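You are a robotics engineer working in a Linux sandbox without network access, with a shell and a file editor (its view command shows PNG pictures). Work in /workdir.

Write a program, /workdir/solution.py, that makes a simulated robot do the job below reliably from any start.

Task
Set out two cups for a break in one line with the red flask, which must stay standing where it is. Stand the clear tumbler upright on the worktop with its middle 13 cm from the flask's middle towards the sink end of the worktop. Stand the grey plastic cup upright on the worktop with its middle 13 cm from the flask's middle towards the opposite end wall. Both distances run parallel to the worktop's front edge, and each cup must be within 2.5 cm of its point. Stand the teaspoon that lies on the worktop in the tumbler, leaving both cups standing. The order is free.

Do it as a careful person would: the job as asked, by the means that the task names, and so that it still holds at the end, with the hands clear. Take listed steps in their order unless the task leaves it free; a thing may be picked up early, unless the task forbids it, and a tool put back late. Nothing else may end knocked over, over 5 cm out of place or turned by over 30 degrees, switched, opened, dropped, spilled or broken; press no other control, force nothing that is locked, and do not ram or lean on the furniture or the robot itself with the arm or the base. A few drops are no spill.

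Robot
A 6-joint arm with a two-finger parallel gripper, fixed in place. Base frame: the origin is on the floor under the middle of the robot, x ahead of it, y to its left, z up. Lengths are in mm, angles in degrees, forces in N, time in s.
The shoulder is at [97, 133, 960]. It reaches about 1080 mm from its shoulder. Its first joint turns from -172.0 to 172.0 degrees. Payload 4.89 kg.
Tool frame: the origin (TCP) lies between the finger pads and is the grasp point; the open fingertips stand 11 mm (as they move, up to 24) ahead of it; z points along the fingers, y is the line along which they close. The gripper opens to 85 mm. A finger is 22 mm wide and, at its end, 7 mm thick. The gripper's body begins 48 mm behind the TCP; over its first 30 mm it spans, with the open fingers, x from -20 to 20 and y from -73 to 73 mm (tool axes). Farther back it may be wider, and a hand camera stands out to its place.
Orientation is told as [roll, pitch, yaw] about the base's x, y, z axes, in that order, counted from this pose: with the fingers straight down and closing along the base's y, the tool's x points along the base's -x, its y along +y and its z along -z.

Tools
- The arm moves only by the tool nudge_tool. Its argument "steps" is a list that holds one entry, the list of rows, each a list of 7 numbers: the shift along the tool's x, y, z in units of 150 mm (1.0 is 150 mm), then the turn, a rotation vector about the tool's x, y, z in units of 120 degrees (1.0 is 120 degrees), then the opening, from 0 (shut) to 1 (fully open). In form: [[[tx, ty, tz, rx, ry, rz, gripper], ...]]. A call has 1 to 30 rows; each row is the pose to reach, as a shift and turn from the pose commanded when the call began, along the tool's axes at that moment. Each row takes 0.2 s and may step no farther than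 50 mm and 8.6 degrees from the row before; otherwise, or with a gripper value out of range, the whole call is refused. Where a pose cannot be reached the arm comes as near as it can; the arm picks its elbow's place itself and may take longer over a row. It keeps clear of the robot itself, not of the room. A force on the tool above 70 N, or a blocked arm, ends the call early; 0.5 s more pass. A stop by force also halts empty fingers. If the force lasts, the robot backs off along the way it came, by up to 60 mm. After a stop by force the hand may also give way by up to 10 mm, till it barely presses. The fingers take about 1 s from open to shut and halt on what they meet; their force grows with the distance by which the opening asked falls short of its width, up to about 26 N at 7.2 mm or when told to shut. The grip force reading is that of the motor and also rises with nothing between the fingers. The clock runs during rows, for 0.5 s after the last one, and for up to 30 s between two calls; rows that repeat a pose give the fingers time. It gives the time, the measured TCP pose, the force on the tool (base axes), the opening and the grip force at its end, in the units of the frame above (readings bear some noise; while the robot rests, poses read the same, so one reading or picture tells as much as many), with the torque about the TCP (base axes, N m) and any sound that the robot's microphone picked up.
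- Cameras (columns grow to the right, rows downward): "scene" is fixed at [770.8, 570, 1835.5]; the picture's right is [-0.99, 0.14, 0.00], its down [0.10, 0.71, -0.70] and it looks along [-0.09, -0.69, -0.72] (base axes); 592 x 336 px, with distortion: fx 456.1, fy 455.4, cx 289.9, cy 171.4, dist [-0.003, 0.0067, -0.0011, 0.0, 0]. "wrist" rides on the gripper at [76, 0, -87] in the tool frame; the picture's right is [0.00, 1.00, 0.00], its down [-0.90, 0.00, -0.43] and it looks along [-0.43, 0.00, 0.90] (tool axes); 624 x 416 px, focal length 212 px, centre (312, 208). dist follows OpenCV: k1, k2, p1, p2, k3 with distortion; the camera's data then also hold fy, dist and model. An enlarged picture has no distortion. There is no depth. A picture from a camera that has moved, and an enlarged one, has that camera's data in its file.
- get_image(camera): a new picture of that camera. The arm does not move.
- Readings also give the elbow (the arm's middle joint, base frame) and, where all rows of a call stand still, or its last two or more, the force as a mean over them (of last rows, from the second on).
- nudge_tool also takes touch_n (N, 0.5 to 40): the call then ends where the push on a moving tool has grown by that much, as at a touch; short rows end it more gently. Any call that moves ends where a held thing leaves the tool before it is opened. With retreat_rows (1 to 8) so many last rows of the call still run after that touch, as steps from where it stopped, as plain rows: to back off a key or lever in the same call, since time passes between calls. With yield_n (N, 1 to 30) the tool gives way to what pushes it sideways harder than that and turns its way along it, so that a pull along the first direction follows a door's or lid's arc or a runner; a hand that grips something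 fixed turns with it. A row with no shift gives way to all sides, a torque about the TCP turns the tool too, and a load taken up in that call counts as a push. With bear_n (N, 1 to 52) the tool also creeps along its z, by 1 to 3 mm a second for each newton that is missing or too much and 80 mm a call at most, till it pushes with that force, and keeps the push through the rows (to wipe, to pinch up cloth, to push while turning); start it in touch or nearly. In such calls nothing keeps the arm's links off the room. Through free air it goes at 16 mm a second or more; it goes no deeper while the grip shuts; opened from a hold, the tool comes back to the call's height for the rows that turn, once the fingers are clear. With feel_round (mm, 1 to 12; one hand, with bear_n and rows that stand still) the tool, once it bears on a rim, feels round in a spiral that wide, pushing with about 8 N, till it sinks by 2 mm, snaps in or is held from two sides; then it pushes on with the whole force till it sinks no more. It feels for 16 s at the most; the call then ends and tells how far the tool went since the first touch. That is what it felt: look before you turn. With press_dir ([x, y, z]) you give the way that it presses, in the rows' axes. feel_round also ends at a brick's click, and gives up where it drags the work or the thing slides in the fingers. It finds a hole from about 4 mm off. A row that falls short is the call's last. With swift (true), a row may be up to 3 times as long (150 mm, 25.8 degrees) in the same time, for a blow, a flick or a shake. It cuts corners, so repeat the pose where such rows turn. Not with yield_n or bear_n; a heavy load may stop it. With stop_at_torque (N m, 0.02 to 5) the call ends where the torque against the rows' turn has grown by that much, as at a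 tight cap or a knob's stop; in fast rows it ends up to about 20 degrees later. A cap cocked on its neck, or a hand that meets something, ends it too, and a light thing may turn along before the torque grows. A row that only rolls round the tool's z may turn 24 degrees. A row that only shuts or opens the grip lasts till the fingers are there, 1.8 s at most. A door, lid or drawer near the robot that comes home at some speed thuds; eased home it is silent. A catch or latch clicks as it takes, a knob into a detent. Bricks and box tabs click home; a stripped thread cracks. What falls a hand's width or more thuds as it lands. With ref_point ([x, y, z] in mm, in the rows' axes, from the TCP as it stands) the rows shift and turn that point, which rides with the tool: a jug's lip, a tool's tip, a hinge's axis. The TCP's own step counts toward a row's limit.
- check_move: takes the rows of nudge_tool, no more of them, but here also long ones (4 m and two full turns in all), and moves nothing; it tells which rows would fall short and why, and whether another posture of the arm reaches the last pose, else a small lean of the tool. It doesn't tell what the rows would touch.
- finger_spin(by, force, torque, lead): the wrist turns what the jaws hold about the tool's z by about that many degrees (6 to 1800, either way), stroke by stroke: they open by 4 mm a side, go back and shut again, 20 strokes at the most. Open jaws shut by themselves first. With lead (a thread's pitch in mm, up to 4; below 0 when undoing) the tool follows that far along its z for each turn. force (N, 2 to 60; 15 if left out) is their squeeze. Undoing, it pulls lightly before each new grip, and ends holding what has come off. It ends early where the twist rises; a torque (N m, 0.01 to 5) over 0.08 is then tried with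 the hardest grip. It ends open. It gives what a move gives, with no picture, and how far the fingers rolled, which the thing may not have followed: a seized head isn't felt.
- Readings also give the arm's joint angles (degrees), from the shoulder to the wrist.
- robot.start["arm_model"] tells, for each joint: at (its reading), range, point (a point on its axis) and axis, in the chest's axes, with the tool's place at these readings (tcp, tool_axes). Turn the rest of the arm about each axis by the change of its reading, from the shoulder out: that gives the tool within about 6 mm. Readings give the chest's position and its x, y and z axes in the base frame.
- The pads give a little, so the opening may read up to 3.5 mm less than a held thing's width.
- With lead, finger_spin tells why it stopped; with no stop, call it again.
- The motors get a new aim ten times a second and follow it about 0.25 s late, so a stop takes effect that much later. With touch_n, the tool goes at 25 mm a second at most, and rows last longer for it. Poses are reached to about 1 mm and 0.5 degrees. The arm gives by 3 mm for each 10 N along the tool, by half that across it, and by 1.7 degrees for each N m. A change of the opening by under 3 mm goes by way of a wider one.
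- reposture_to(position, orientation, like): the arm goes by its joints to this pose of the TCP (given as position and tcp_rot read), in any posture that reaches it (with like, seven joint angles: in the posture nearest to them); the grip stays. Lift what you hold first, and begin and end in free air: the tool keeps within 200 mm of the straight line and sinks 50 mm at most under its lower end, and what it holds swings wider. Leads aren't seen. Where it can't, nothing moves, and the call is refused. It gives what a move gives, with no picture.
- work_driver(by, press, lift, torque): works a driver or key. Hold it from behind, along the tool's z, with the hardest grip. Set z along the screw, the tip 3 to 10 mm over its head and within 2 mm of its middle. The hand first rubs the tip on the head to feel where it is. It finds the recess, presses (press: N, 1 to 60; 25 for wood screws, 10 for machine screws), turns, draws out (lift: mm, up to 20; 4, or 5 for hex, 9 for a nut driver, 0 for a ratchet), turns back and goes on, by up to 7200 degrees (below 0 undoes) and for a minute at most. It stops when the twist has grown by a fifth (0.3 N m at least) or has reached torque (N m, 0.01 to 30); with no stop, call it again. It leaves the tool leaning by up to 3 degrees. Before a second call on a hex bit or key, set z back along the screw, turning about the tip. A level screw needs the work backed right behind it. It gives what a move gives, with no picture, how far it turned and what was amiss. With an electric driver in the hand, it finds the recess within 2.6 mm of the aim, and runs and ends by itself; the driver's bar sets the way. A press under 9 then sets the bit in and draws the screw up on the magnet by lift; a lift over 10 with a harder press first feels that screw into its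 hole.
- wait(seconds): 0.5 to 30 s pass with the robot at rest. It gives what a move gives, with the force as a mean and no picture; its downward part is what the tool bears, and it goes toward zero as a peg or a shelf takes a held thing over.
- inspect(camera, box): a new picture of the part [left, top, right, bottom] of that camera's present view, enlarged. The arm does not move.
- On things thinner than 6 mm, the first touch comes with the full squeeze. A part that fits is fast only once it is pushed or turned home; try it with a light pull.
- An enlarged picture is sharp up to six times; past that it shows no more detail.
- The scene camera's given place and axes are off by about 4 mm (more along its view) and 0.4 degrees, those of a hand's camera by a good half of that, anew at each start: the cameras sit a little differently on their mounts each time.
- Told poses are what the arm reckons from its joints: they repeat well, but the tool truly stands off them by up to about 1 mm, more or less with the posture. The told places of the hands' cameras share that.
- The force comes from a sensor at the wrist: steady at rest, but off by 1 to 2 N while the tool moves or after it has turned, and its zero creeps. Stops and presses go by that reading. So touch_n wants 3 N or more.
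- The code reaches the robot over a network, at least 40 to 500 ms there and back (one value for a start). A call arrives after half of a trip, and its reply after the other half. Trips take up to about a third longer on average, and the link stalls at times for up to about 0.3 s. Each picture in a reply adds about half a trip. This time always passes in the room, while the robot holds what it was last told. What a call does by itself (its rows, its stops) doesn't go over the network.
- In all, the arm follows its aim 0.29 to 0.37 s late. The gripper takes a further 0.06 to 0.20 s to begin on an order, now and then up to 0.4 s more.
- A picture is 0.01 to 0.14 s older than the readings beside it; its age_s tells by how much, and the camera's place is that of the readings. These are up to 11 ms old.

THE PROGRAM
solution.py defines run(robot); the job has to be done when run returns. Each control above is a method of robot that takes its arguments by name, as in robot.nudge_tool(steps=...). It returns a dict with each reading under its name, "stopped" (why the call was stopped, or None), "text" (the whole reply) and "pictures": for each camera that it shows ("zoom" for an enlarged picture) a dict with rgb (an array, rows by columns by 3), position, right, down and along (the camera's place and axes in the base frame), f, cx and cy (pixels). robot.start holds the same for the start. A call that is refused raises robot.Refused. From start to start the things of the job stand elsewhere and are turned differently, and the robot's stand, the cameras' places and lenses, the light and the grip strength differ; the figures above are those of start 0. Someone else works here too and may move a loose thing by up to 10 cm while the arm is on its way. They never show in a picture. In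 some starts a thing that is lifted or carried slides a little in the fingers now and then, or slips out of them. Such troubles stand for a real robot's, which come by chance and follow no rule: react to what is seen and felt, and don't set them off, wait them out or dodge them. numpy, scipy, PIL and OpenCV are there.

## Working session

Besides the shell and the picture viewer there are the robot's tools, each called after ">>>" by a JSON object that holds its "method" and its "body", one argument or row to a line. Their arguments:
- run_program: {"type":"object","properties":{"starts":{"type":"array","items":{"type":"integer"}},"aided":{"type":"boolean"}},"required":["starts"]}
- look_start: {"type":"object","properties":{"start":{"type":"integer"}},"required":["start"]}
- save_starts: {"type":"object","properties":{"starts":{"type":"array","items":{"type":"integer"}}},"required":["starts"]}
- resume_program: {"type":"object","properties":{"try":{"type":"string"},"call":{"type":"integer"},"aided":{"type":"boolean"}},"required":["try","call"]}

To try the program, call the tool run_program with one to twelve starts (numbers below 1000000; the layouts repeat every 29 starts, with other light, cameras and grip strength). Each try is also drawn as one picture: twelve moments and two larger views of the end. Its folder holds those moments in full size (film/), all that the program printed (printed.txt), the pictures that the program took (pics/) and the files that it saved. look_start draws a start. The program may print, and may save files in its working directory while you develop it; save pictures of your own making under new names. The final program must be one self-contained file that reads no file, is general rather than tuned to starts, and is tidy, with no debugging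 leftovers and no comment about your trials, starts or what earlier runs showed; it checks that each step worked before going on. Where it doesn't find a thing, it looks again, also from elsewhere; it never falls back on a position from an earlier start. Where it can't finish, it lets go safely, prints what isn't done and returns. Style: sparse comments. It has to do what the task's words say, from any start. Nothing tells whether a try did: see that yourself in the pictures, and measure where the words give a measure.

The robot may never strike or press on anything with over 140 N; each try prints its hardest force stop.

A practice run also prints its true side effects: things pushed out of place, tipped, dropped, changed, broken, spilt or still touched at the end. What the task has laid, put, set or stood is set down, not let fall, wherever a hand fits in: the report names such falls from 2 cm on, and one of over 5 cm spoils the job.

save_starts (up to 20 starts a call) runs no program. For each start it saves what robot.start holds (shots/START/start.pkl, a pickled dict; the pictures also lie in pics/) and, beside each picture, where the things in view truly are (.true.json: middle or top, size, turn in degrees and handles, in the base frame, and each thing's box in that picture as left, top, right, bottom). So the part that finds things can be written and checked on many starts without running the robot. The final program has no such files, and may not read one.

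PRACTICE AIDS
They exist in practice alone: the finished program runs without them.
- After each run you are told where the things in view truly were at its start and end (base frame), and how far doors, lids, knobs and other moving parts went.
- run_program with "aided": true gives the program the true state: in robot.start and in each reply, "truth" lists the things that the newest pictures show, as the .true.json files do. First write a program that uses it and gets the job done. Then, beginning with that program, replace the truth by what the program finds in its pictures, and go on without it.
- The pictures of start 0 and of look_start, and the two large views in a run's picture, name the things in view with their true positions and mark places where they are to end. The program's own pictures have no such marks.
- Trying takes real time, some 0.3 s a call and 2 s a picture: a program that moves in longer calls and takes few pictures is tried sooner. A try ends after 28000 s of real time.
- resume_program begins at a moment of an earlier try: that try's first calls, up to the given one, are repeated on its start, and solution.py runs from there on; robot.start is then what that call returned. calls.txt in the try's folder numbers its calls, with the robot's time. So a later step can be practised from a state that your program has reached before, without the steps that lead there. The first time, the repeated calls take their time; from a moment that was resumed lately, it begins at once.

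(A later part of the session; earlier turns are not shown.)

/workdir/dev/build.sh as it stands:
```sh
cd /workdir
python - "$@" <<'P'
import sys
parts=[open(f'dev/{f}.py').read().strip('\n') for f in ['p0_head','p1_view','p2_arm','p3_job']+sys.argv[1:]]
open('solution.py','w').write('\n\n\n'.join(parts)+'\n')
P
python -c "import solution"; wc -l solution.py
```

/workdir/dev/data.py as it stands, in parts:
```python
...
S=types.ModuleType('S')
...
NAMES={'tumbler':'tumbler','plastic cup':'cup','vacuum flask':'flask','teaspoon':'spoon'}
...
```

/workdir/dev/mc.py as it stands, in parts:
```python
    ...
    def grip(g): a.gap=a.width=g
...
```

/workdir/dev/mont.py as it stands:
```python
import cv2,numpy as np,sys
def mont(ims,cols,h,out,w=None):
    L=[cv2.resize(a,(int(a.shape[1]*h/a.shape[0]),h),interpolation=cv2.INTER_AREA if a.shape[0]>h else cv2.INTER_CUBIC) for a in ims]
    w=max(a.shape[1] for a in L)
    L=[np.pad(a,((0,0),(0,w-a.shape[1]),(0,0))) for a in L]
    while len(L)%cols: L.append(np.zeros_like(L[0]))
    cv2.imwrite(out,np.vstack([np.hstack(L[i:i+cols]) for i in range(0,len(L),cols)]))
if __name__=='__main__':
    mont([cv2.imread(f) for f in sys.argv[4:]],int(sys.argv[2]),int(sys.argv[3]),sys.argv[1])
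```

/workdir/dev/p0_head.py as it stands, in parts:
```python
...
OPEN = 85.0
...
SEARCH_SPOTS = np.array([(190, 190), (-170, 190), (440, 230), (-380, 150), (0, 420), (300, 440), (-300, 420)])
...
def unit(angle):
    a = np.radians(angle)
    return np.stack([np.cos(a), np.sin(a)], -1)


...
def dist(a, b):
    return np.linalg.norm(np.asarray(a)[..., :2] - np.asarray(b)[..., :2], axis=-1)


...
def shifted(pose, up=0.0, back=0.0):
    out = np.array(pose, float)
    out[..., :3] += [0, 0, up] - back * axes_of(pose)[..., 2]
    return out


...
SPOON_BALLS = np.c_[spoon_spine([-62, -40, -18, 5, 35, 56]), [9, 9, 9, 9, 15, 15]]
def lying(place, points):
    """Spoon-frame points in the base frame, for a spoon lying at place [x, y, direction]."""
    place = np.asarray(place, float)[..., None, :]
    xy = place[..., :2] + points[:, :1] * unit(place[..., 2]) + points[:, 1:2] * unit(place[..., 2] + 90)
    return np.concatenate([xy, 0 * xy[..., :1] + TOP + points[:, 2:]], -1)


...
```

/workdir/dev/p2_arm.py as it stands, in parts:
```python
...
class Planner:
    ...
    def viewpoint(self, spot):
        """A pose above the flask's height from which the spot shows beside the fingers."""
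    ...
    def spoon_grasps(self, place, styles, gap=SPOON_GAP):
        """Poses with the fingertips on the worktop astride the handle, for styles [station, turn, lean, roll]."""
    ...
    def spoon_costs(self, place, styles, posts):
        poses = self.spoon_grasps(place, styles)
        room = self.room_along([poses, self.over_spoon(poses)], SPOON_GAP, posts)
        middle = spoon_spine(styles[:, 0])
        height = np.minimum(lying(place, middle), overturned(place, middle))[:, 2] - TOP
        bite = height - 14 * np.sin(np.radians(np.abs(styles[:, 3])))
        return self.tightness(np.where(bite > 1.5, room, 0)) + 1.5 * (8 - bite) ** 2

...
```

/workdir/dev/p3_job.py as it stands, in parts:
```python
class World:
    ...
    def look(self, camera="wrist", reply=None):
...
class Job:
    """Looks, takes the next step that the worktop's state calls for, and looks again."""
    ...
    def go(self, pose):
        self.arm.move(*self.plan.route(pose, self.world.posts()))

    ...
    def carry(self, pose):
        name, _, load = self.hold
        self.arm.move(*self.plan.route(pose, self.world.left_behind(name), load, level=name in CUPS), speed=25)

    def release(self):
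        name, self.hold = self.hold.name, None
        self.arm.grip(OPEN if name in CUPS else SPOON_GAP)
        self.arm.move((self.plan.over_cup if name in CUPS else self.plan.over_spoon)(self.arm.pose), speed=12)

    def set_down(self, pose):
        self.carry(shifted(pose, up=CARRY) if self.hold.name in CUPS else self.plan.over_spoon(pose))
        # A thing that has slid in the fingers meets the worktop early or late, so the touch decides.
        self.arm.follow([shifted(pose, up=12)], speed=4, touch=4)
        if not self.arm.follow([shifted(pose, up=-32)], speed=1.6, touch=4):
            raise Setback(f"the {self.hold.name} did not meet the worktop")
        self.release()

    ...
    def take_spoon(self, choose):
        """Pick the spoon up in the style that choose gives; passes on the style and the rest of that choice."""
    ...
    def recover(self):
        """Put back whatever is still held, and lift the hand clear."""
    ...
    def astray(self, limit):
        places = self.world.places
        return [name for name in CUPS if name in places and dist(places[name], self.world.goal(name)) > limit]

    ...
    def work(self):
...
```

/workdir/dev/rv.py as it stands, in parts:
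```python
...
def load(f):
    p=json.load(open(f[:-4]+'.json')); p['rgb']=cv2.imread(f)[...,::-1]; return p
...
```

View /workdir/dev/a.png

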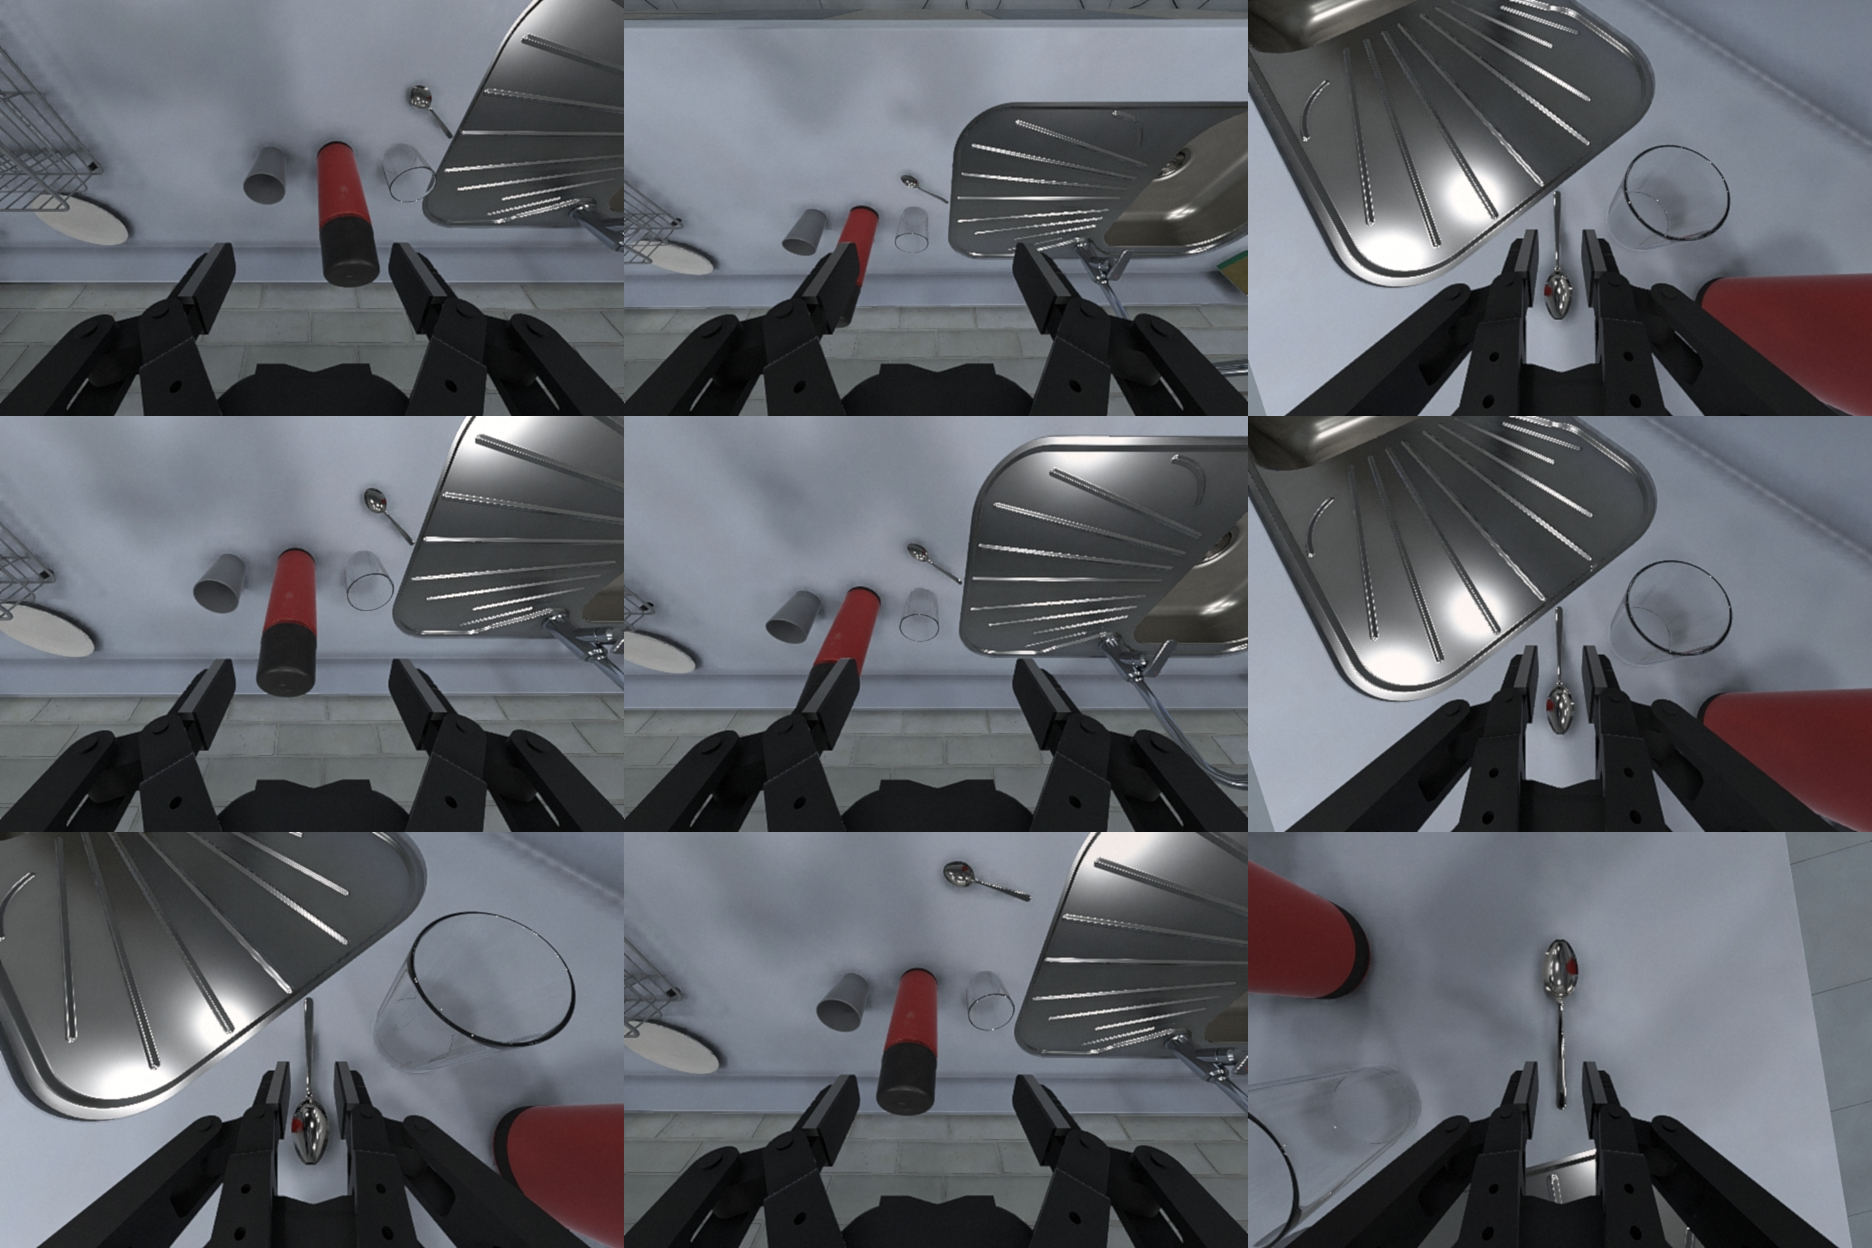

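```bash
cd /workdir && cat dev/logger.py; echo ------; cat dev/faults.py; echo ------; cat dev/aided.py; echo ------; cat dev/ed.py; echo -----; cat dev/mc.py; echo ----; cat dev/mock.py; du -sh runs dev; df -h . | tail -1; ls runs | sed 's/_.*//' | uniq -c | tr '\n' ' '; ls runs/*/log.pkl | sed 's/runs.//; s/_.*//' | uniq -c | tr '\n' ' '
```

```text
import pickle,io,contextlib,traceback,sys,time
np.set_printoptions(precision=1,suppress=True,linewidth=250)
_N={'tumbler':'tumbler','plastic cup':'cup','vacuum flask':'flask','teaspoon':'spoon'}
class _L: log=[]; raw={}; job=None; notes=[]
def _who():
    f=sys._getframe(2); o=[]
    while f:
        if isinstance(f.f_locals.get('self'),Job): o.append(f.f_code.co_name)
        f=f.f_back
    return '<'.join(o[:-1])
def _take(r,tag):
    for t in r.get('truth',[]):
        if t['name'] in _N: _L.raw[_N[t['name']]]=t
    j=_L.job
    _L.log.append(dict(tag=tag,pictures=r['pictures'],truth=r.get('truth',[]),raw=dict(_L.raw),pose=j and j.arm.pose,width=j.arm.width if j else 85,places=j and dict(j.world.places),mount=j and j.world.mount_error,frame=j and (j.world.frame,j.world.origin)))
    print('LOOK',len(_L.log)-1,tag,{_N[t['name']]:[int(x) for x in t['centre']+[t['yaw'],t['tilt']]] for t in r.get('truth',[]) if t['name'] in _N})
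class _Spy:
    def __init__(s,r): s.r=r; s.start=r.start; s.Refused=r.Refused; s.n=0; _take(r.start,'start')
    def __getattr__(s,k):
        def f(**a):
            r=getattr(s.r,k)(**a); s.n+=1
            if k=='nudge_tool':
                print('   ',s.n,_who(),r['clock'],len(a['steps'][0]),a.get('touch_n') or '',r['position'],r['tcp_rot'],'F',r['ft_force'],'w',r['width'],r['gripper_force'],(r['stopped'] or '')[:60],r.get('heard') or '',r['moment'] if r['stopped'] else '')
                if r.get('heard'): _L.notes.append('HEARD:'+str(r['heard']))
                if r['stopped'] and a.get('touch_n') and _who()=='move_cup': _L.notes.append('RIM')
            else: _take(r,_who())
            return r
        return f
def _wrap(cls,name,after):
    g=getattr(cls,name)
    def f(self,*a,**k):
        r=g(self,*a,**k); after(self,a,r); return r
    setattr(cls,name,f)
def _err(w): return {n:(p.round().astype(int).tolist(),round(float(dist(p,_L.raw[n]['centre'])),1) if n in _L.raw else '') for n,p in w.places.items()}
def _step(s,a,r):
    n=r and (r.func.__name__[:4]+':'+r.args[0]+('' if dist(r.args[1],s.world.goal(r.args[0]))<1 else '(park)') if isinstance(r,partial) else r.__name__)
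    print('STEP',n,_err(s.world),'rack',s.world.rack is not None and s.world.frame@(s.world.rack-s.world.origin)+[210,-160],bearing(s.world.frame[0]),s.world.depth(s.world.places['flask']) if 'flask' in s.world.places else ''); _L.notes.append(str(n))
_wrap(Job,'__init__',lambda s,a,r:setattr(_L,'job',s))
_wrap(Job,'next_step',_step)
_wrap(Job,'survey',lambda s,a,r:_L.notes.append(f'[{len(r)}]'))
_wrap(World,'weigh',lambda s,a,r:print('WEIGH',r,{n:[round(float(x[0]),2) for x in sorted(v[-1],key=lambda f:-f[0])[:3]] for n,v in a[0].items()}))
_wrap(World,'glance',lambda s,a,r:print('GLANCE',a[0],_err(s)))
_wrap(View,'fit_held_spoon',lambda s,a,r:print('HELD',a[1],round(float(r[0]),2),r[1]))
_wrap(View,'fit_standing_spoon',lambda s,a,r:print('STANDING',round(float(r[0]),2),r[1]))
_wrap(Job,'approach',lambda s,a,r:print('APPROACHED',r))
_run=run
def run(robot):
    _L.log=[]; _L.raw={}; _L.job=None; _L.notes=[]
    f=io.StringIO(); t=time.process_time()
    with contextlib.redirect_stdout(f):
        try: _run(_Spy(robot))
        except Exception: print('CRASH',traceback.format_exc().replace('\n',' | ')[-400:])
    open('trace.txt','w').write(f.getvalue()); pickle.dump(_L.log,open('log.pkl','wb'))
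    print(' '.join(_L.notes),f'cpu {time.process_time()-t:.0f}')
    for l in f.getvalue().split('\n'):
        if l.startswith(('Stopping','Not done','CRASH')): print(l[:420])
    import collections
    for l,n in collections.Counter(l[9:90] for l in f.getvalue().split('\n') if l.startswith('Setback')).items(): print(n,'x',l)
------
_F={}
_n,_g,_l,_a=Job.next_step,World.goal,View.lacks,Job.approach
def _once(k):
    r=k not in _F; _F[k]=1; return r
def _next(s):
    if _once('a'): return partial(s.move_cup,'cup',s.world.goal('tumbler')-25*s.world.frame[1])
    if _once('b'): return partial(s.move_cup,'tumbler',s.world.goal('cup')-25*s.world.frame[1])
    if s.world.spoon_leans is not None: _F['stood']=1
    return _n(s)
def _goal(s,n): return _g(s,n)-(45*s.frame[1] if n=='tumbler' and 'stood' not in _F else 0)
def _appr(s,n,*a):
    r=_a(s,n,*a)
    if n!='spoon' and _once('rim'+n): r[0][:2]+=(8 if n=='cup' else -5)*axes_of(r[0])[:2,1]
    return r
_i=Job.__init__
def _init(s,r): _F.clear(); _i(s,r)
Job.next_step,World.goal,Job.approach,Job.__init__=_next,_goal,_appr,_init
View.lacks=lambda s,*a:_once('lacks') or _l(s,*a)
------
import pickle
np.set_printoptions(precision=1,suppress=True,linewidth=200)
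NAMES={'tumbler':'tumbler','plastic cup':'cup','vacuum flask':'flask','teaspoon':'spoon'}
class World:
    def __init__(s,robot):
        s.robot=robot; s.places={}; s.along=unit(45); s.inward=unit(-45); s.front=500; s.log=[]; s.raw={}
        s.take(robot.start,'start')
    def take(s,r,tag):
        for t in r.get('truth',[]):
            if t['name'] in NAMES:
                n=NAMES[t['name']]; p=np.array(t['centre'][:2]+([t['yaw']] if n=='spoon' else []))
                s.places[n]=p; s.raw[n]=t
            if t['name']=='right worktop': s.front=np.array(t['top'][:2])@s.inward-335
        s.log.append(dict(tag=tag,pictures=r['pictures'],truth=r['truth'],raw=dict(s.raw),pose=s.arm.pose if hasattr(s,'arm') else None,width=s.arm.width if hasattr(s,'arm') else 85))
        print('LOOK',tag,{NAMES[t['name']]:(t['centre'],t['yaw'],t['tilt']) for t in r['truth'] if t['name'] in NAMES})
    def look(s,tag,cam='wrist'): s.take(s.robot.get_image(camera=cam),tag)
    def depth(s,p): return p[...,:2]@s.inward-s.front
    def posts(s,without=()):
        out=[]
        for n,p in s.places.items():
            if n in without: continue
            if n=='spoon': out+=[[*q[:2],r,TOP+14] for q,r in zip(lying(p,spoon_spine([-62,-40,-18,5,35,56])),[9,9,9,9,15,15])]
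            else: out.append([*p,SHAPES[n].rim,TOP+SHAPES[n].height])
        return np.array(out)
    def goal(s,n): return s.places['flask']+(SPACING if n=='tumbler' else -SPACING)*s.along
class Spy:
    def __init__(s,r): s.r=r; s.start=r.start; s.Refused=r.Refused
    def __getattr__(s,k):
        def f(**a):
            r=getattr(s.r,k)(**a)
            if k=='nudge_tool': print('   ',r['clock'],len(a['steps'][0]),a.get('touch_n'),r['position'],r['tcp_rot'],'F',r['ft_force'],'w',r['width'],r['gripper_force'],r['stopped'],{x:r[x] for x in r if 'sound' in x or 'hear' in x})
            return r
        return f
def run(robot):
    robot=Spy(robot)
    arm=Arm(robot); w=World(robot); w.arm=arm; pl=Planner(arm,w)
    def survey(tag):
        c=np.mean([p[:2] for p in w.places.values()],0); c=c+(150-w.depth(c))*w.inward
        arm.move(*pl.route(np.array([*c,TOP+330,-45,0,0]),w.posts())); w.look(tag); w.look(tag,'scene')
    try:
        survey('survey')
        for name in ('tumbler','cup'):
          for attempt in range(3):
           try:
            for k in range(3):
                cost,g=pl.cup_move(name,w.goal(name)); print(name,cost,g)
                was=w.places[name]
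                if k==0: arm.move(*pl.route(shifted(pl.over_cup(g),up=45),w.posts())); w.look('high '+name); continue
                arm.move(*pl.route(pl.over_cup(g),w.posts())); w.look('over '+name)
                if dist(was,w.places[name])<2: break
            arm.move(pl.over_cup(g)); arm.move(g,speed=5,touch=6)
            arm.grip(2*SHAPES[name].rim-14); 
            g=arm.pose; arm.move(shifted(g,up=CARRY),speed=12); w.look('lift '+name)
            posts=w.posts([name]); p=pl.cup_stances(name,w.goal(name),[g[4]],posts)[0][0]
            load=np.c_[np.array([[0,0,h] for h in (0,-35,-65)])@axes_of(g),[42]*3]
            arm.move(*pl.route(shifted(p,up=CARRY),posts,load,True),speed=25); w.look('carried '+name); w.look('carried '+name,'scene')
            print(arm.follow([shifted(p,up=8)],speed=5,touch=5) or arm.follow([shifted(p,up=-8)],speed=1.5,touch=4))
            arm.grip(OPEN);  arm.move(pl.over_cup(arm.pose),speed=12); w.look('left '+name)
            break
           except Setback as e:
            print('SETBACK',e); arm.grip(OPEN); w.look('setback'); arm.move(pl.over_cup(arm.pose),speed=12); survey('again')
        survey('mid')
        for attempt in range(3):
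          try:
            for k in range(3):
                cost,st=pl.spoon_pick(w.places['spoon'],w.posts(['spoon'])); g=pl.spoon_grasps(w.places['spoon'],st[None])[0]; print('spoon',cost,st,g)
                was=w.places['spoon']
                if k==0: arm.grip(SPOON_GAP)
                arm.move(*pl.route(pl.over_spoon(g),w.posts())); w.look('over spoon')
                if dist(was,w.places['spoon'])<2: break
            arm.move(shifted(g,up=8),speed=5,touch=6); print(arm.follow([shifted(g,up=-6)],speed=1.2,touch=4),arm.pose-g)
            up=arm.pose[2]-g[2]+1.2; arm.move(shifted(g,up=up)); arm.grip(14); arm.move(shifted(pl.spoon_grasps(was,st[None],10)[0],up=up)); arm.grip(0)
            g=arm.pose; pts=(lying(was,spoon_spine([-70,-35,0,35,58,70]))-g[:3])@axes_of(g)
            arm.move(pl.over_spoon(g),speed=12); w.look('lift spoon')
            if arm.width<3: raise Setback('no spoon')
            p=pl.spoon_stance(pts)[1]; print(p)
            arm.move(*pl.route(shifted(p,up=110),w.posts(['spoon']),np.c_[pts[:5],[8,8,8,15,15]]),speed=25); w.look('carried spoon'); w.look('carried spoon','scene')
            print(arm.follow([shifted(p,up=10)],speed=5,touch=4) or arm.follow([shifted(p,up=-6)],speed=1.2,touch=3),arm.pose-p)
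            arm.grip(SPOON_GAP); arm.move(shifted(arm.pose,up=25,back=55),speed=12); w.look('left spoon')
            break
          except Setback as e:
            print('SETBACK',e); w.look('setback'); arm.move(shifted(arm.pose,up=30),speed=12); survey('again')
        w.places.pop('spoon'); posts=np.vstack([w.posts(),[*w.places['tumbler'],60,TOP+150]])
        c=w.places['flask']+50*w.along; c=c-max(110,w.depth(c)-200)*w.inward
        arm.move(*pl.route(np.array([*c,TOP+330,-45,10,0]),posts)); arm.grip(OPEN); w.look('end'); w.look('end','scene')
    finally:
        pickle.dump(w.log,open('log.pkl','wb'))
import io,contextlib,traceback
_run=run
def run(robot):
    f=open('trace.txt','w')
    with contextlib.redirect_stdout(f):
        try: _run(robot)
        except Exception: traceback.print_exc(file=f); print('SETBACK crash')
    f.close()
    for l in open('trace.txt'):
        if 'SETBACK' in l: print(l.strip()[:150])
------
def sub(f,a,b):
    f={0:'dev/p0_head.py',1:'dev/p1_view.py',2:'dev/p2_arm.py',3:'dev/p3_job.py'}.get(f,f)
    s=open(f).read(); assert s.count(a)==1,(f,a,s.count(a)); open(f,'w').write(s.replace(a,b))
def span(f,a,z,b):
    f={0:'dev/p0_head.py',1:'dev/p1_view.py',2:'dev/p2_arm.py',3:'dev/p3_job.py'}.get(f,f)
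    s=open(f).read(); assert s.count(a)==1,(f,a,s.count(a)); i=s.index(a); j=s.index(z,i) if z else len(s); open(f,'w').write(s[:i]+b+s[j:])
-----
from data import *
import time,collections
mode,N=sys.argv[1],int(sys.argv[2]); F=S.unit([45,-45])
DEP=[368,390,490,200,361,571,525,319,297,291,403,319,298,245,452,473,326,361,235,361,384,452,475,480,210,346,380,419,481]
def setup(s):
    st=pickle.load(open(f'shots/{s}/start.pkl','rb'))
    class Rb: start=st; Refused=KeyboardInterrupt
    j=S.Job(Rb); w=j.world
    T={t['name']:t for f in glob.glob(f'shots/{s}/pics/*.true.json') for t in json.load(open(f))['things']}
    for k,n in NAMES.items(): w.places[n]=np.array(T[k]['centre'][:2]+[T[k]['yaw']]*(n=='spoon'))
    w.frame=F; w.origin=w.places['flask']-DEP[s]*F[1]
    u=min(-210,(w.places['cup']-w.origin)@F[0]-70)-90; w.rack=w.origin+np.array([u-210,257])@F
    return j
def ok(w,n):
    P=w.posts([n]); me=w.posts([m for m in w.places if m!=n])
    return (S.dist(me[:,None],P)-P[:,2]-me[:,2:3]).min()>2 and (w.depth(me)-me[:,2]).min()>5 and (w.depth(me)+me[:,2]).max()<630 and (w.from_rack(me[:,:3]*[1,1,0])-me[:,2]).min()>3
C=collections.Counter()
for i in (range(N) if len(sys.argv)<4 else map(int,sys.argv[3:])):
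    rng=np.random.default_rng(i); s=i%29; j=setup(s); w,pl,a=j.world,j.plan,j.arm; t=time.time()
    if mode=='drop':
        for n in S.CUPS: w.places[n]=w.goal(n)
        while 1:
            w.places['spoon']=np.r_[w.goal('tumbler')+(rng.normal(size=2)*60+[-30,-70])@F,rng.uniform(0,360)]
            if ok(w,'spoon'): break
    elif mode=='move':
        n=rng.choice(['spoon','spoon','cup','tumbler']); p=w.places[n].copy()
        while 1:
            w.places[n][:2]=p[:2]+rng.uniform(50,100)*S.unit(rng.uniform(0,360))
            if ok(w,n): break
    rel={n:[*(F@(p[:2]-w.places['flask'])).round().astype(int).tolist(),*S.wrap(p[2:]-45).round().tolist()] for n,p in w.places.items() if n!='flask' and(mode!='drop' or n=='spoon')}
    least=[99]
    def mv(*st,**k):
        P=np.concatenate([np.linspace(x,y,60) for x,y in zip([a.pose,*st],st)]); hb=a.hand_balls(a.width); _,c,r=a.links(P)
        c=np.concatenate([P[:,None,:3]+hb[:,:3]@S.axes_of(P).transpose(0,2,1),c],1)
        least[0]=min(least[0],(S.outside(S.dist(c,w.places['flask'])-38,c[...,2]-1115)-np.r_[hb[:,3],r]).min())
        if k and j.hold and j.hold.name!='spoon' and np.ptp(P[:,2])>5: seq.append('HIGH%d'%np.ptp(P[:,2]))
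        a.pose=np.array(st[-1])
    a.move=mv; seq=[]
    def grip(g): a.gap=a.width=g
    try:
        for k in range(9):
            grip(85); j.go(pl.viewpoint(np.mean([p[:2] for p in w.places.values()],0)))
            step=j.next_step()
            if step is None: break
            if isinstance(step,S.partial) and step.func==j.move_cup:
                n,goal=step.args; c,g=pl.cup_move(n,goal); seq.append(f"{n[0]}{'P' if S.dist(goal,w.goal(n))>1 else ''}{c:.0f}/{g[4]:.0f}")
                j.go(pl.hover(pl.over_cup(g),0)); mv(S.shifted(g,up=S.CARRY)); grip(75)
                j.hold=S.Hold(n,g,np.c_[S.grid([0],[0],[0,-35,-65])@S.axes_of(g),S.SHAPES[n].rim+np.array([4,0,-3])]); p=pl.cup_stances(n,goal,[g[4]],w.posts([n]))[0][0]
                j.carry(S.shifted(p,up=S.CARRY)); w.places[n]=goal; mv(pl.over_cup(p))
            elif step.__name__=='drag_spoon':
                c,g,d=pl.spoon_drag(); seq.append(f'drag{c:.0f}'); grip(0); j.go(pl.over_spoon(g)); w.places['spoon']=w.places['spoon']+[*d,0]; g[:2]+=d; mv(pl.over_spoon(g))
            else:
                sp=w.places['spoon']; r=pl.spoon_shift() if step==j.shift_spoon else pl.spoon_pick(sp,w.posts(['spoon'])); seq.append(f'{step.__name__[:5]}{r[0]:.0f}{r[1].astype(int).tolist()}')
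                g=pl.spoon_grasps(sp,r[1][None])[0]; grip(26); j.go(pl.over_spoon(g)); grip(8)
                j.hold=S.Hold('spoon',g,np.c_[(S.lying(sp,S.SPOON_BALLS[:,:3])-g[:3])@S.axes_of(g)*[1,0,1],S.SPOON_BALLS[:,3]])
                if step==j.shift_spoon: j.carry(pl.over_spoon(pl.spoon_grasps(r[2],r[1][None])[0])); w.places['spoon']=r[2]
                else:
                    c,p=pl.spoon_stance(pl.grip_of(r[1])); seq.append(f'{c:.0f}/{p[4]:.0f}')
                    if np.isinf(c): raise S.Setback('stance')
                    j.carry(S.shifted(p,up=105)); del w.places['spoon']; w.spoon_leans=p[3]+180; mv(pl.clear_of_spoon(p))
        res=';'.join(j.undone())[:30]
    except S.Setback as e: res=str(e)
    C[res]+=1
    if res or mode=='plain' or len(sys.argv)>3 or len(seq)>5 or least[0]<10 or 'HIGH' in str(seq): print(i,rel if mode!='plain' else '',' '.join(seq).replace(', ',','),'| flask',round(least[0]),res,round(time.time()-t))
print(C)
----
import pickle,json,numpy as np,sys,time
sys.path.insert(0,'.')
import solution as S
for i in range(19):
    class R: pass
    r=R(); r.start=pickle.load(open(f'shots/{i}/start.pkl','rb')); r.start['truth']=json.load(open(f'shots/{i}/pics/000_scene.true.json'))['things']
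    S.print=lambda *a:None
    arm=S.Arm(r); w=S.World(r); pl=S.Planner(arm,w)
    if i==0: print(vars(arm), arm.links(arm.pose[None])[1][0,[0,5,11,21]],r.start['elbow'])
    t=time.time();o=[]
    for n in('tumbler','cup'):
        c,g=pl.cup_move(n,w.goal(n)); p,c2=pl.cup_stances(n,w.goal(n),[g[4]],w.posts([n])); o.append((round(c,1),g[3:5].round(),p[0,3].round(),pl.room(p,85,w.posts([n])).round()))
        w.places[n]=w.goal(n)
    c,st=pl.spoon_pick(w.places['spoon'],w.posts(['spoon'])); g=pl.spoon_grasps(w.places['spoon'],st[None])[0]
    pts=(S.lying(w.places['spoon'],S.spoon_spine([-35,70]))-g[:3])@S.axes_of(g)
    try: p=pl.spoon_stance(pts[1],pts[1]-pts[0])[3:5].round()
    except S.Setback: p=None
    pl.route(pl.over_spoon(g),w.posts())
    print(i,*o[0],'|',*o[1],'|',round(c,1),st,p,round(time.time()-t,2))
3.3G	runs
600M	dev
/dev/vda        252G  5.3G   76G   7% /
      1 002       3 003      12 004       1 005       3 006      12 007       8 008      12 009      12 010       4 011      10 012       1 013       1 014      12 015       1 016       1 017      12 018      12 019       5 020       1 021       8 022       5 023       5 024       8 025       1 026       1 028       3 029       4 030       6 032       4 033      12 034      12 035       1 002       3 003      12 004       3 006      12 007       8 008      12 009      12 010       4 011 
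```

```bash
cd /workdir && export OMP_NUM_THREADS=1 && cat > dev/lay2.py <<'E'
from data import *
F=S.unit([45,-45])
for s in range(29):
    T={t['name']:t for f in glob.glob(f'shots/{s}/pics/*.true.json') for t in json.load(open(f))['things']}
    if s==0: print(T.keys(),T.get('right worktop'))
    w=T.get('right worktop'); fl=np.array(T['vacuum flask']['centre'][:2])
    if w: print(s,[n for n in T if n not in NAMES and n not in('flask cup','glass','right worktop')],w['size'],'end-flask',((np.array(w['top'][:2])-fl)@F[0]+w['size'][0]/2).round(),'depth',((fl-w['top'][:2])@F[1]+335).round())
    else: print(s,'-')
E
python dev/lay2.py; python dev/mont.py dev/a.png 6 200 $(for s in $(seq 147 170); do ls runs/03[45]_start$s/pics/*wrist.png | tail -1; done)
```

```text
dict_keys(['tumbler', 'right worktop', 'plastic cup', 'teaspoon', 'glass', 'vacuum flask']) {'name': 'right worktop', 'top': [472.0, -713.0, 850.0], 'size': [1580.0, 670.0], 'yaw': -135.0}
0 [] [1580.0, 670.0] end-flask 361.0 depth 347.0
1 [] [1580.0, 670.0] end-flask 202.0 depth 373.0
2 [] [1580.0, 670.0] end-flask 503.0 depth 465.0
3 [] [1580.0, 670.0] end-flask 446.0 depth 179.0
4 [] [1580.0, 670.0] end-flask 227.0 depth 349.0
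5 -
6 [] [1580.0, 670.0] end-flask 411.0 depth 499.0
7 [] [1580.0, 670.0] end-flask 149.0 depth 297.0
8 [] [1580.0, 670.0] end-flask 561.0 depth 278.0
9 [] [1580.0, 670.0] end-flask 316.0 depth 269.0
10 [] [1580.0, 670.0] end-flask 331.0 depth 381.0
11 -
12 -
13 ['dish rack'] [1580.0, 670.0] end-flask 359.0 depth 221.0
14 [] [1580.0, 670.0] end-flask 348.0 depth 429.0
15 ['dish rack'] [1580.0, 670.0] end-flask 262.0 depth 456.0
16 ['dish rack'] [1580.0, 670.0] end-flask 285.0 depth 301.0
17 -
18 ['dish rack'] [1580.0, 670.0] end-flask 384.0 depth 220.0
19 ['dish rack'] [1580.0, 670.0] end-flask 258.0 depth 339.0
20 -
21 ['dish rack'] [1580.0, 670.0] end-flask 275.0 depth 430.0
22 -
23 [] [1580.0, 670.0] end-flask 329.0 depth 458.0
24 [] [1580.0, 670.0] end-flask 349.0 depth 188.0
25 -
26 [] [1580.0, 670.0] end-flask 207.0 depth 358.0
27 -
28 ['dish rack'] [1580.0, 670.0] end-flask 180.0 depth 459.0
```

View /workdir/dev/a.png

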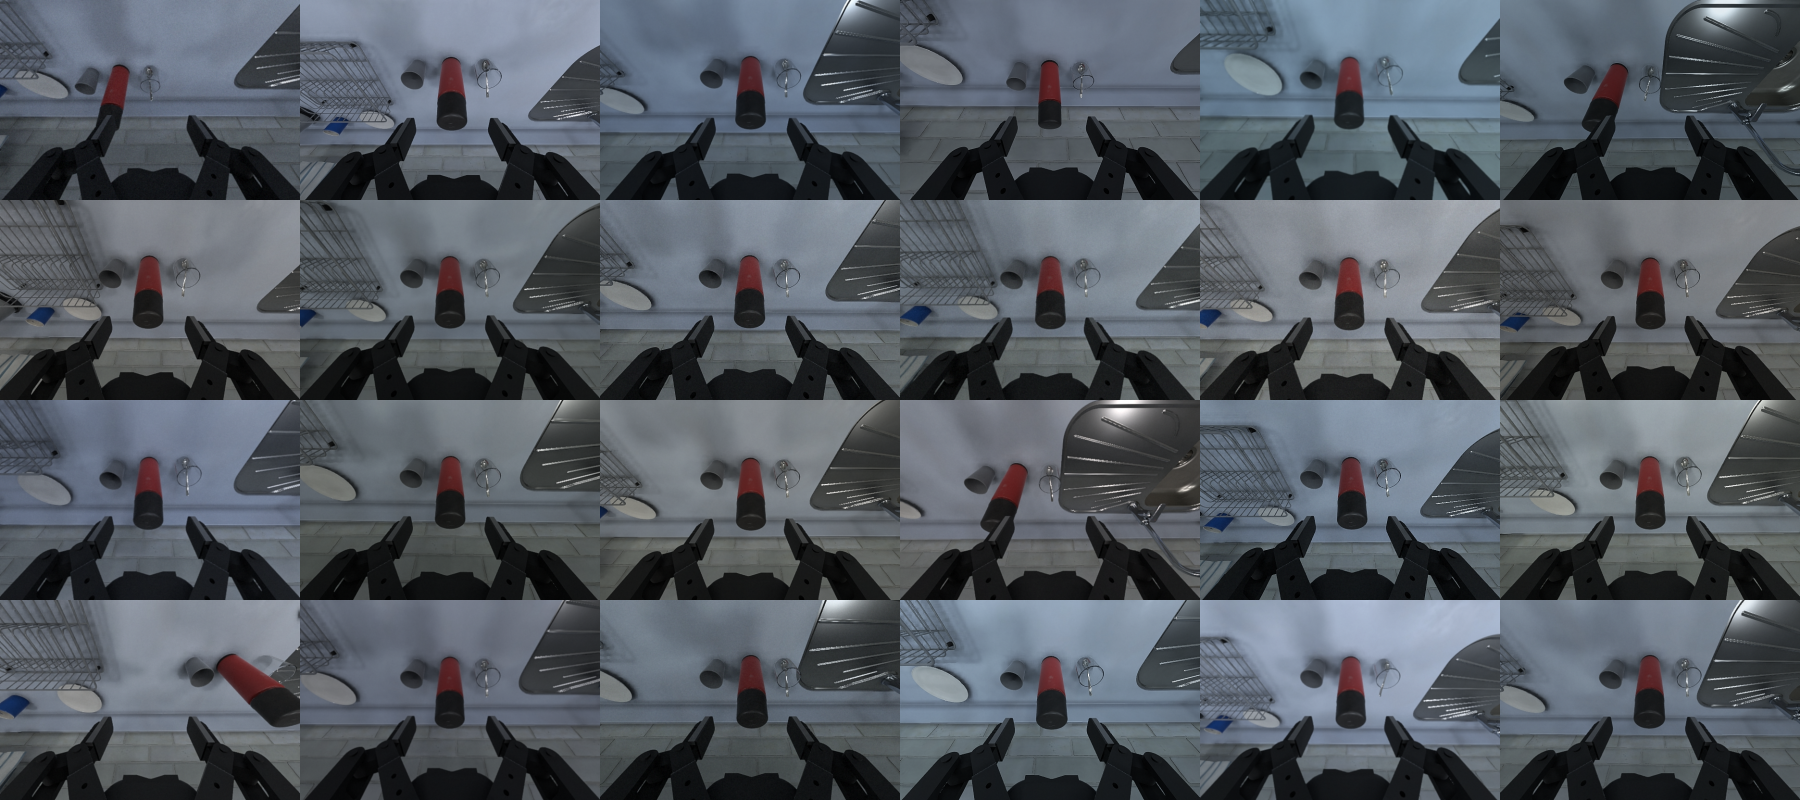

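```bash
cd /workdir && export OMP_NUM_THREADS=1 && cat > dev/drainer.py <<'E'
import pickle,traceback
_N={'tumbler':'tumbler','plastic cup':'cup','vacuum flask':'flask','teaspoon':'spoon'}
class _Spy:
    def __init__(s,r): s.r=r; s.start=r.start; s.Refused=r.Refused; s.log=[]; s.raw={}; s.tag='job'; s.job=None; s.take(r.start)
    def take(s,r):
        for t in r.get('truth',[]): s.raw[_N.get(t['name'],t['name'])]=t
        j=s.job
        if j: s.log.append(dict(tag=s.tag,pictures=r['pictures'],seen=[t['name'] for t in r['truth']],raw=dict(s.raw),pose=j.arm.pose,width=j.arm.width,places=dict(j.world.places),mount=j.world.mount_error,frame=(j.world.frame,j.world.origin),rack=j.world.rack))
    def __getattr__(s,k):
        def f(**a):
            r=getattr(s.r,k)(**a)
            if k=='get_image': s.take(r)
            return r
        return f
def run(robot):
    robot=_Spy(robot); j=robot.job=Job(robot); w,pl,arm=j.world,j.plan,j.arm
    rng=np.random.default_rng(int(abs(robot.raw['spoon']['centre'][0])))
    nxt=j.next_step
    j.next_step=lambda:nxt() if j.astray(12) else None
    def truth():
        for n in ('tumbler','cup','flask'): w.places[n]=np.array(robot.raw[n]['centre'][:2])
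        t=robot.raw['spoon']; w.places['spoon']=np.array(t['centre'][:2]+[t['yaw']])
    def tour(tag):
        robot.tag=tag
        for spot in [w.places['flask']+25*w.frame[1],*(w.origin+SEARCH_SPOTS@w.frame)]:
            j.go(pl.viewpoint(spot)); arm.grip(OPEN); w.look()
    def glance(target): robot.tag='close'; w.look(); truth()
    def revisit():
        for k in refs:
            j.go(robot.log[k]['pose']); arm.grip(OPEN); robot.tag=f'again {k}'; w.look()
        truth()
    try:
        j.work()
        refs=[k for k,e in enumerate(robot.log) if 'wrist' in e['pictures']][:2]+[len(robot.log)-1]
        tour('empty'); w.glance=glance; truth()
        edge=(np.array(robot.raw['right worktop']['top'][:2])-w.origin)@w.frame[0]+828
        done=0
        for _ in range(10):
            try:
                style,_p=j.take_spoon(pl.spoon_shift)
                posts=w.posts(without=['spoon'])
                for _ in range(3000):
                    place=np.r_[w.origin+[edge+rng.uniform(-70,100),rng.uniform(120,450)]@w.frame,rng.uniform(0,360)]
                    if (dist(lying(place,SPOON_BALLS[:,:3])[:,None],posts)-posts[:,2]).min()>30 and pl.spoon_costs(place,style[None],posts)[0]<pl.spoon_costs(w.places['spoon'],style[None],posts)[0]+15: break
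                g=pl.spoon_grasps(place,style[None])[0]
                if rng.random()<0.4: j.carry(shifted(g,up=70)); j.release()
                else: j.set_down(g)
                w.places['spoon']=place; revisit(); t=robot.raw['spoon']
                print('at',round((w.places['spoon'][:2]-w.origin)@w.frame[0]-edge),t['centre'][2],t['tilt'],end='; ')
                done+=1
                if done==5: break
            except (Setback,robot.Refused) as e:
                print('SB',e,end='; '); j.recover(); revisit()
        for _ in range(6):
            try:
                step=nxt(); step()
                if w.spoon_leans is not None: break
                revisit()
            except (Setback,robot.Refused) as e:
                print('SB',e,end='; '); j.recover(); revisit()
        tour('full')
    except Exception: print(traceback.format_exc()[-400:])
    pickle.dump(robot.log,open('log.pkl','wb'))
E
bash dev/build.sh drainer
```

```text
1209 solution.py
```

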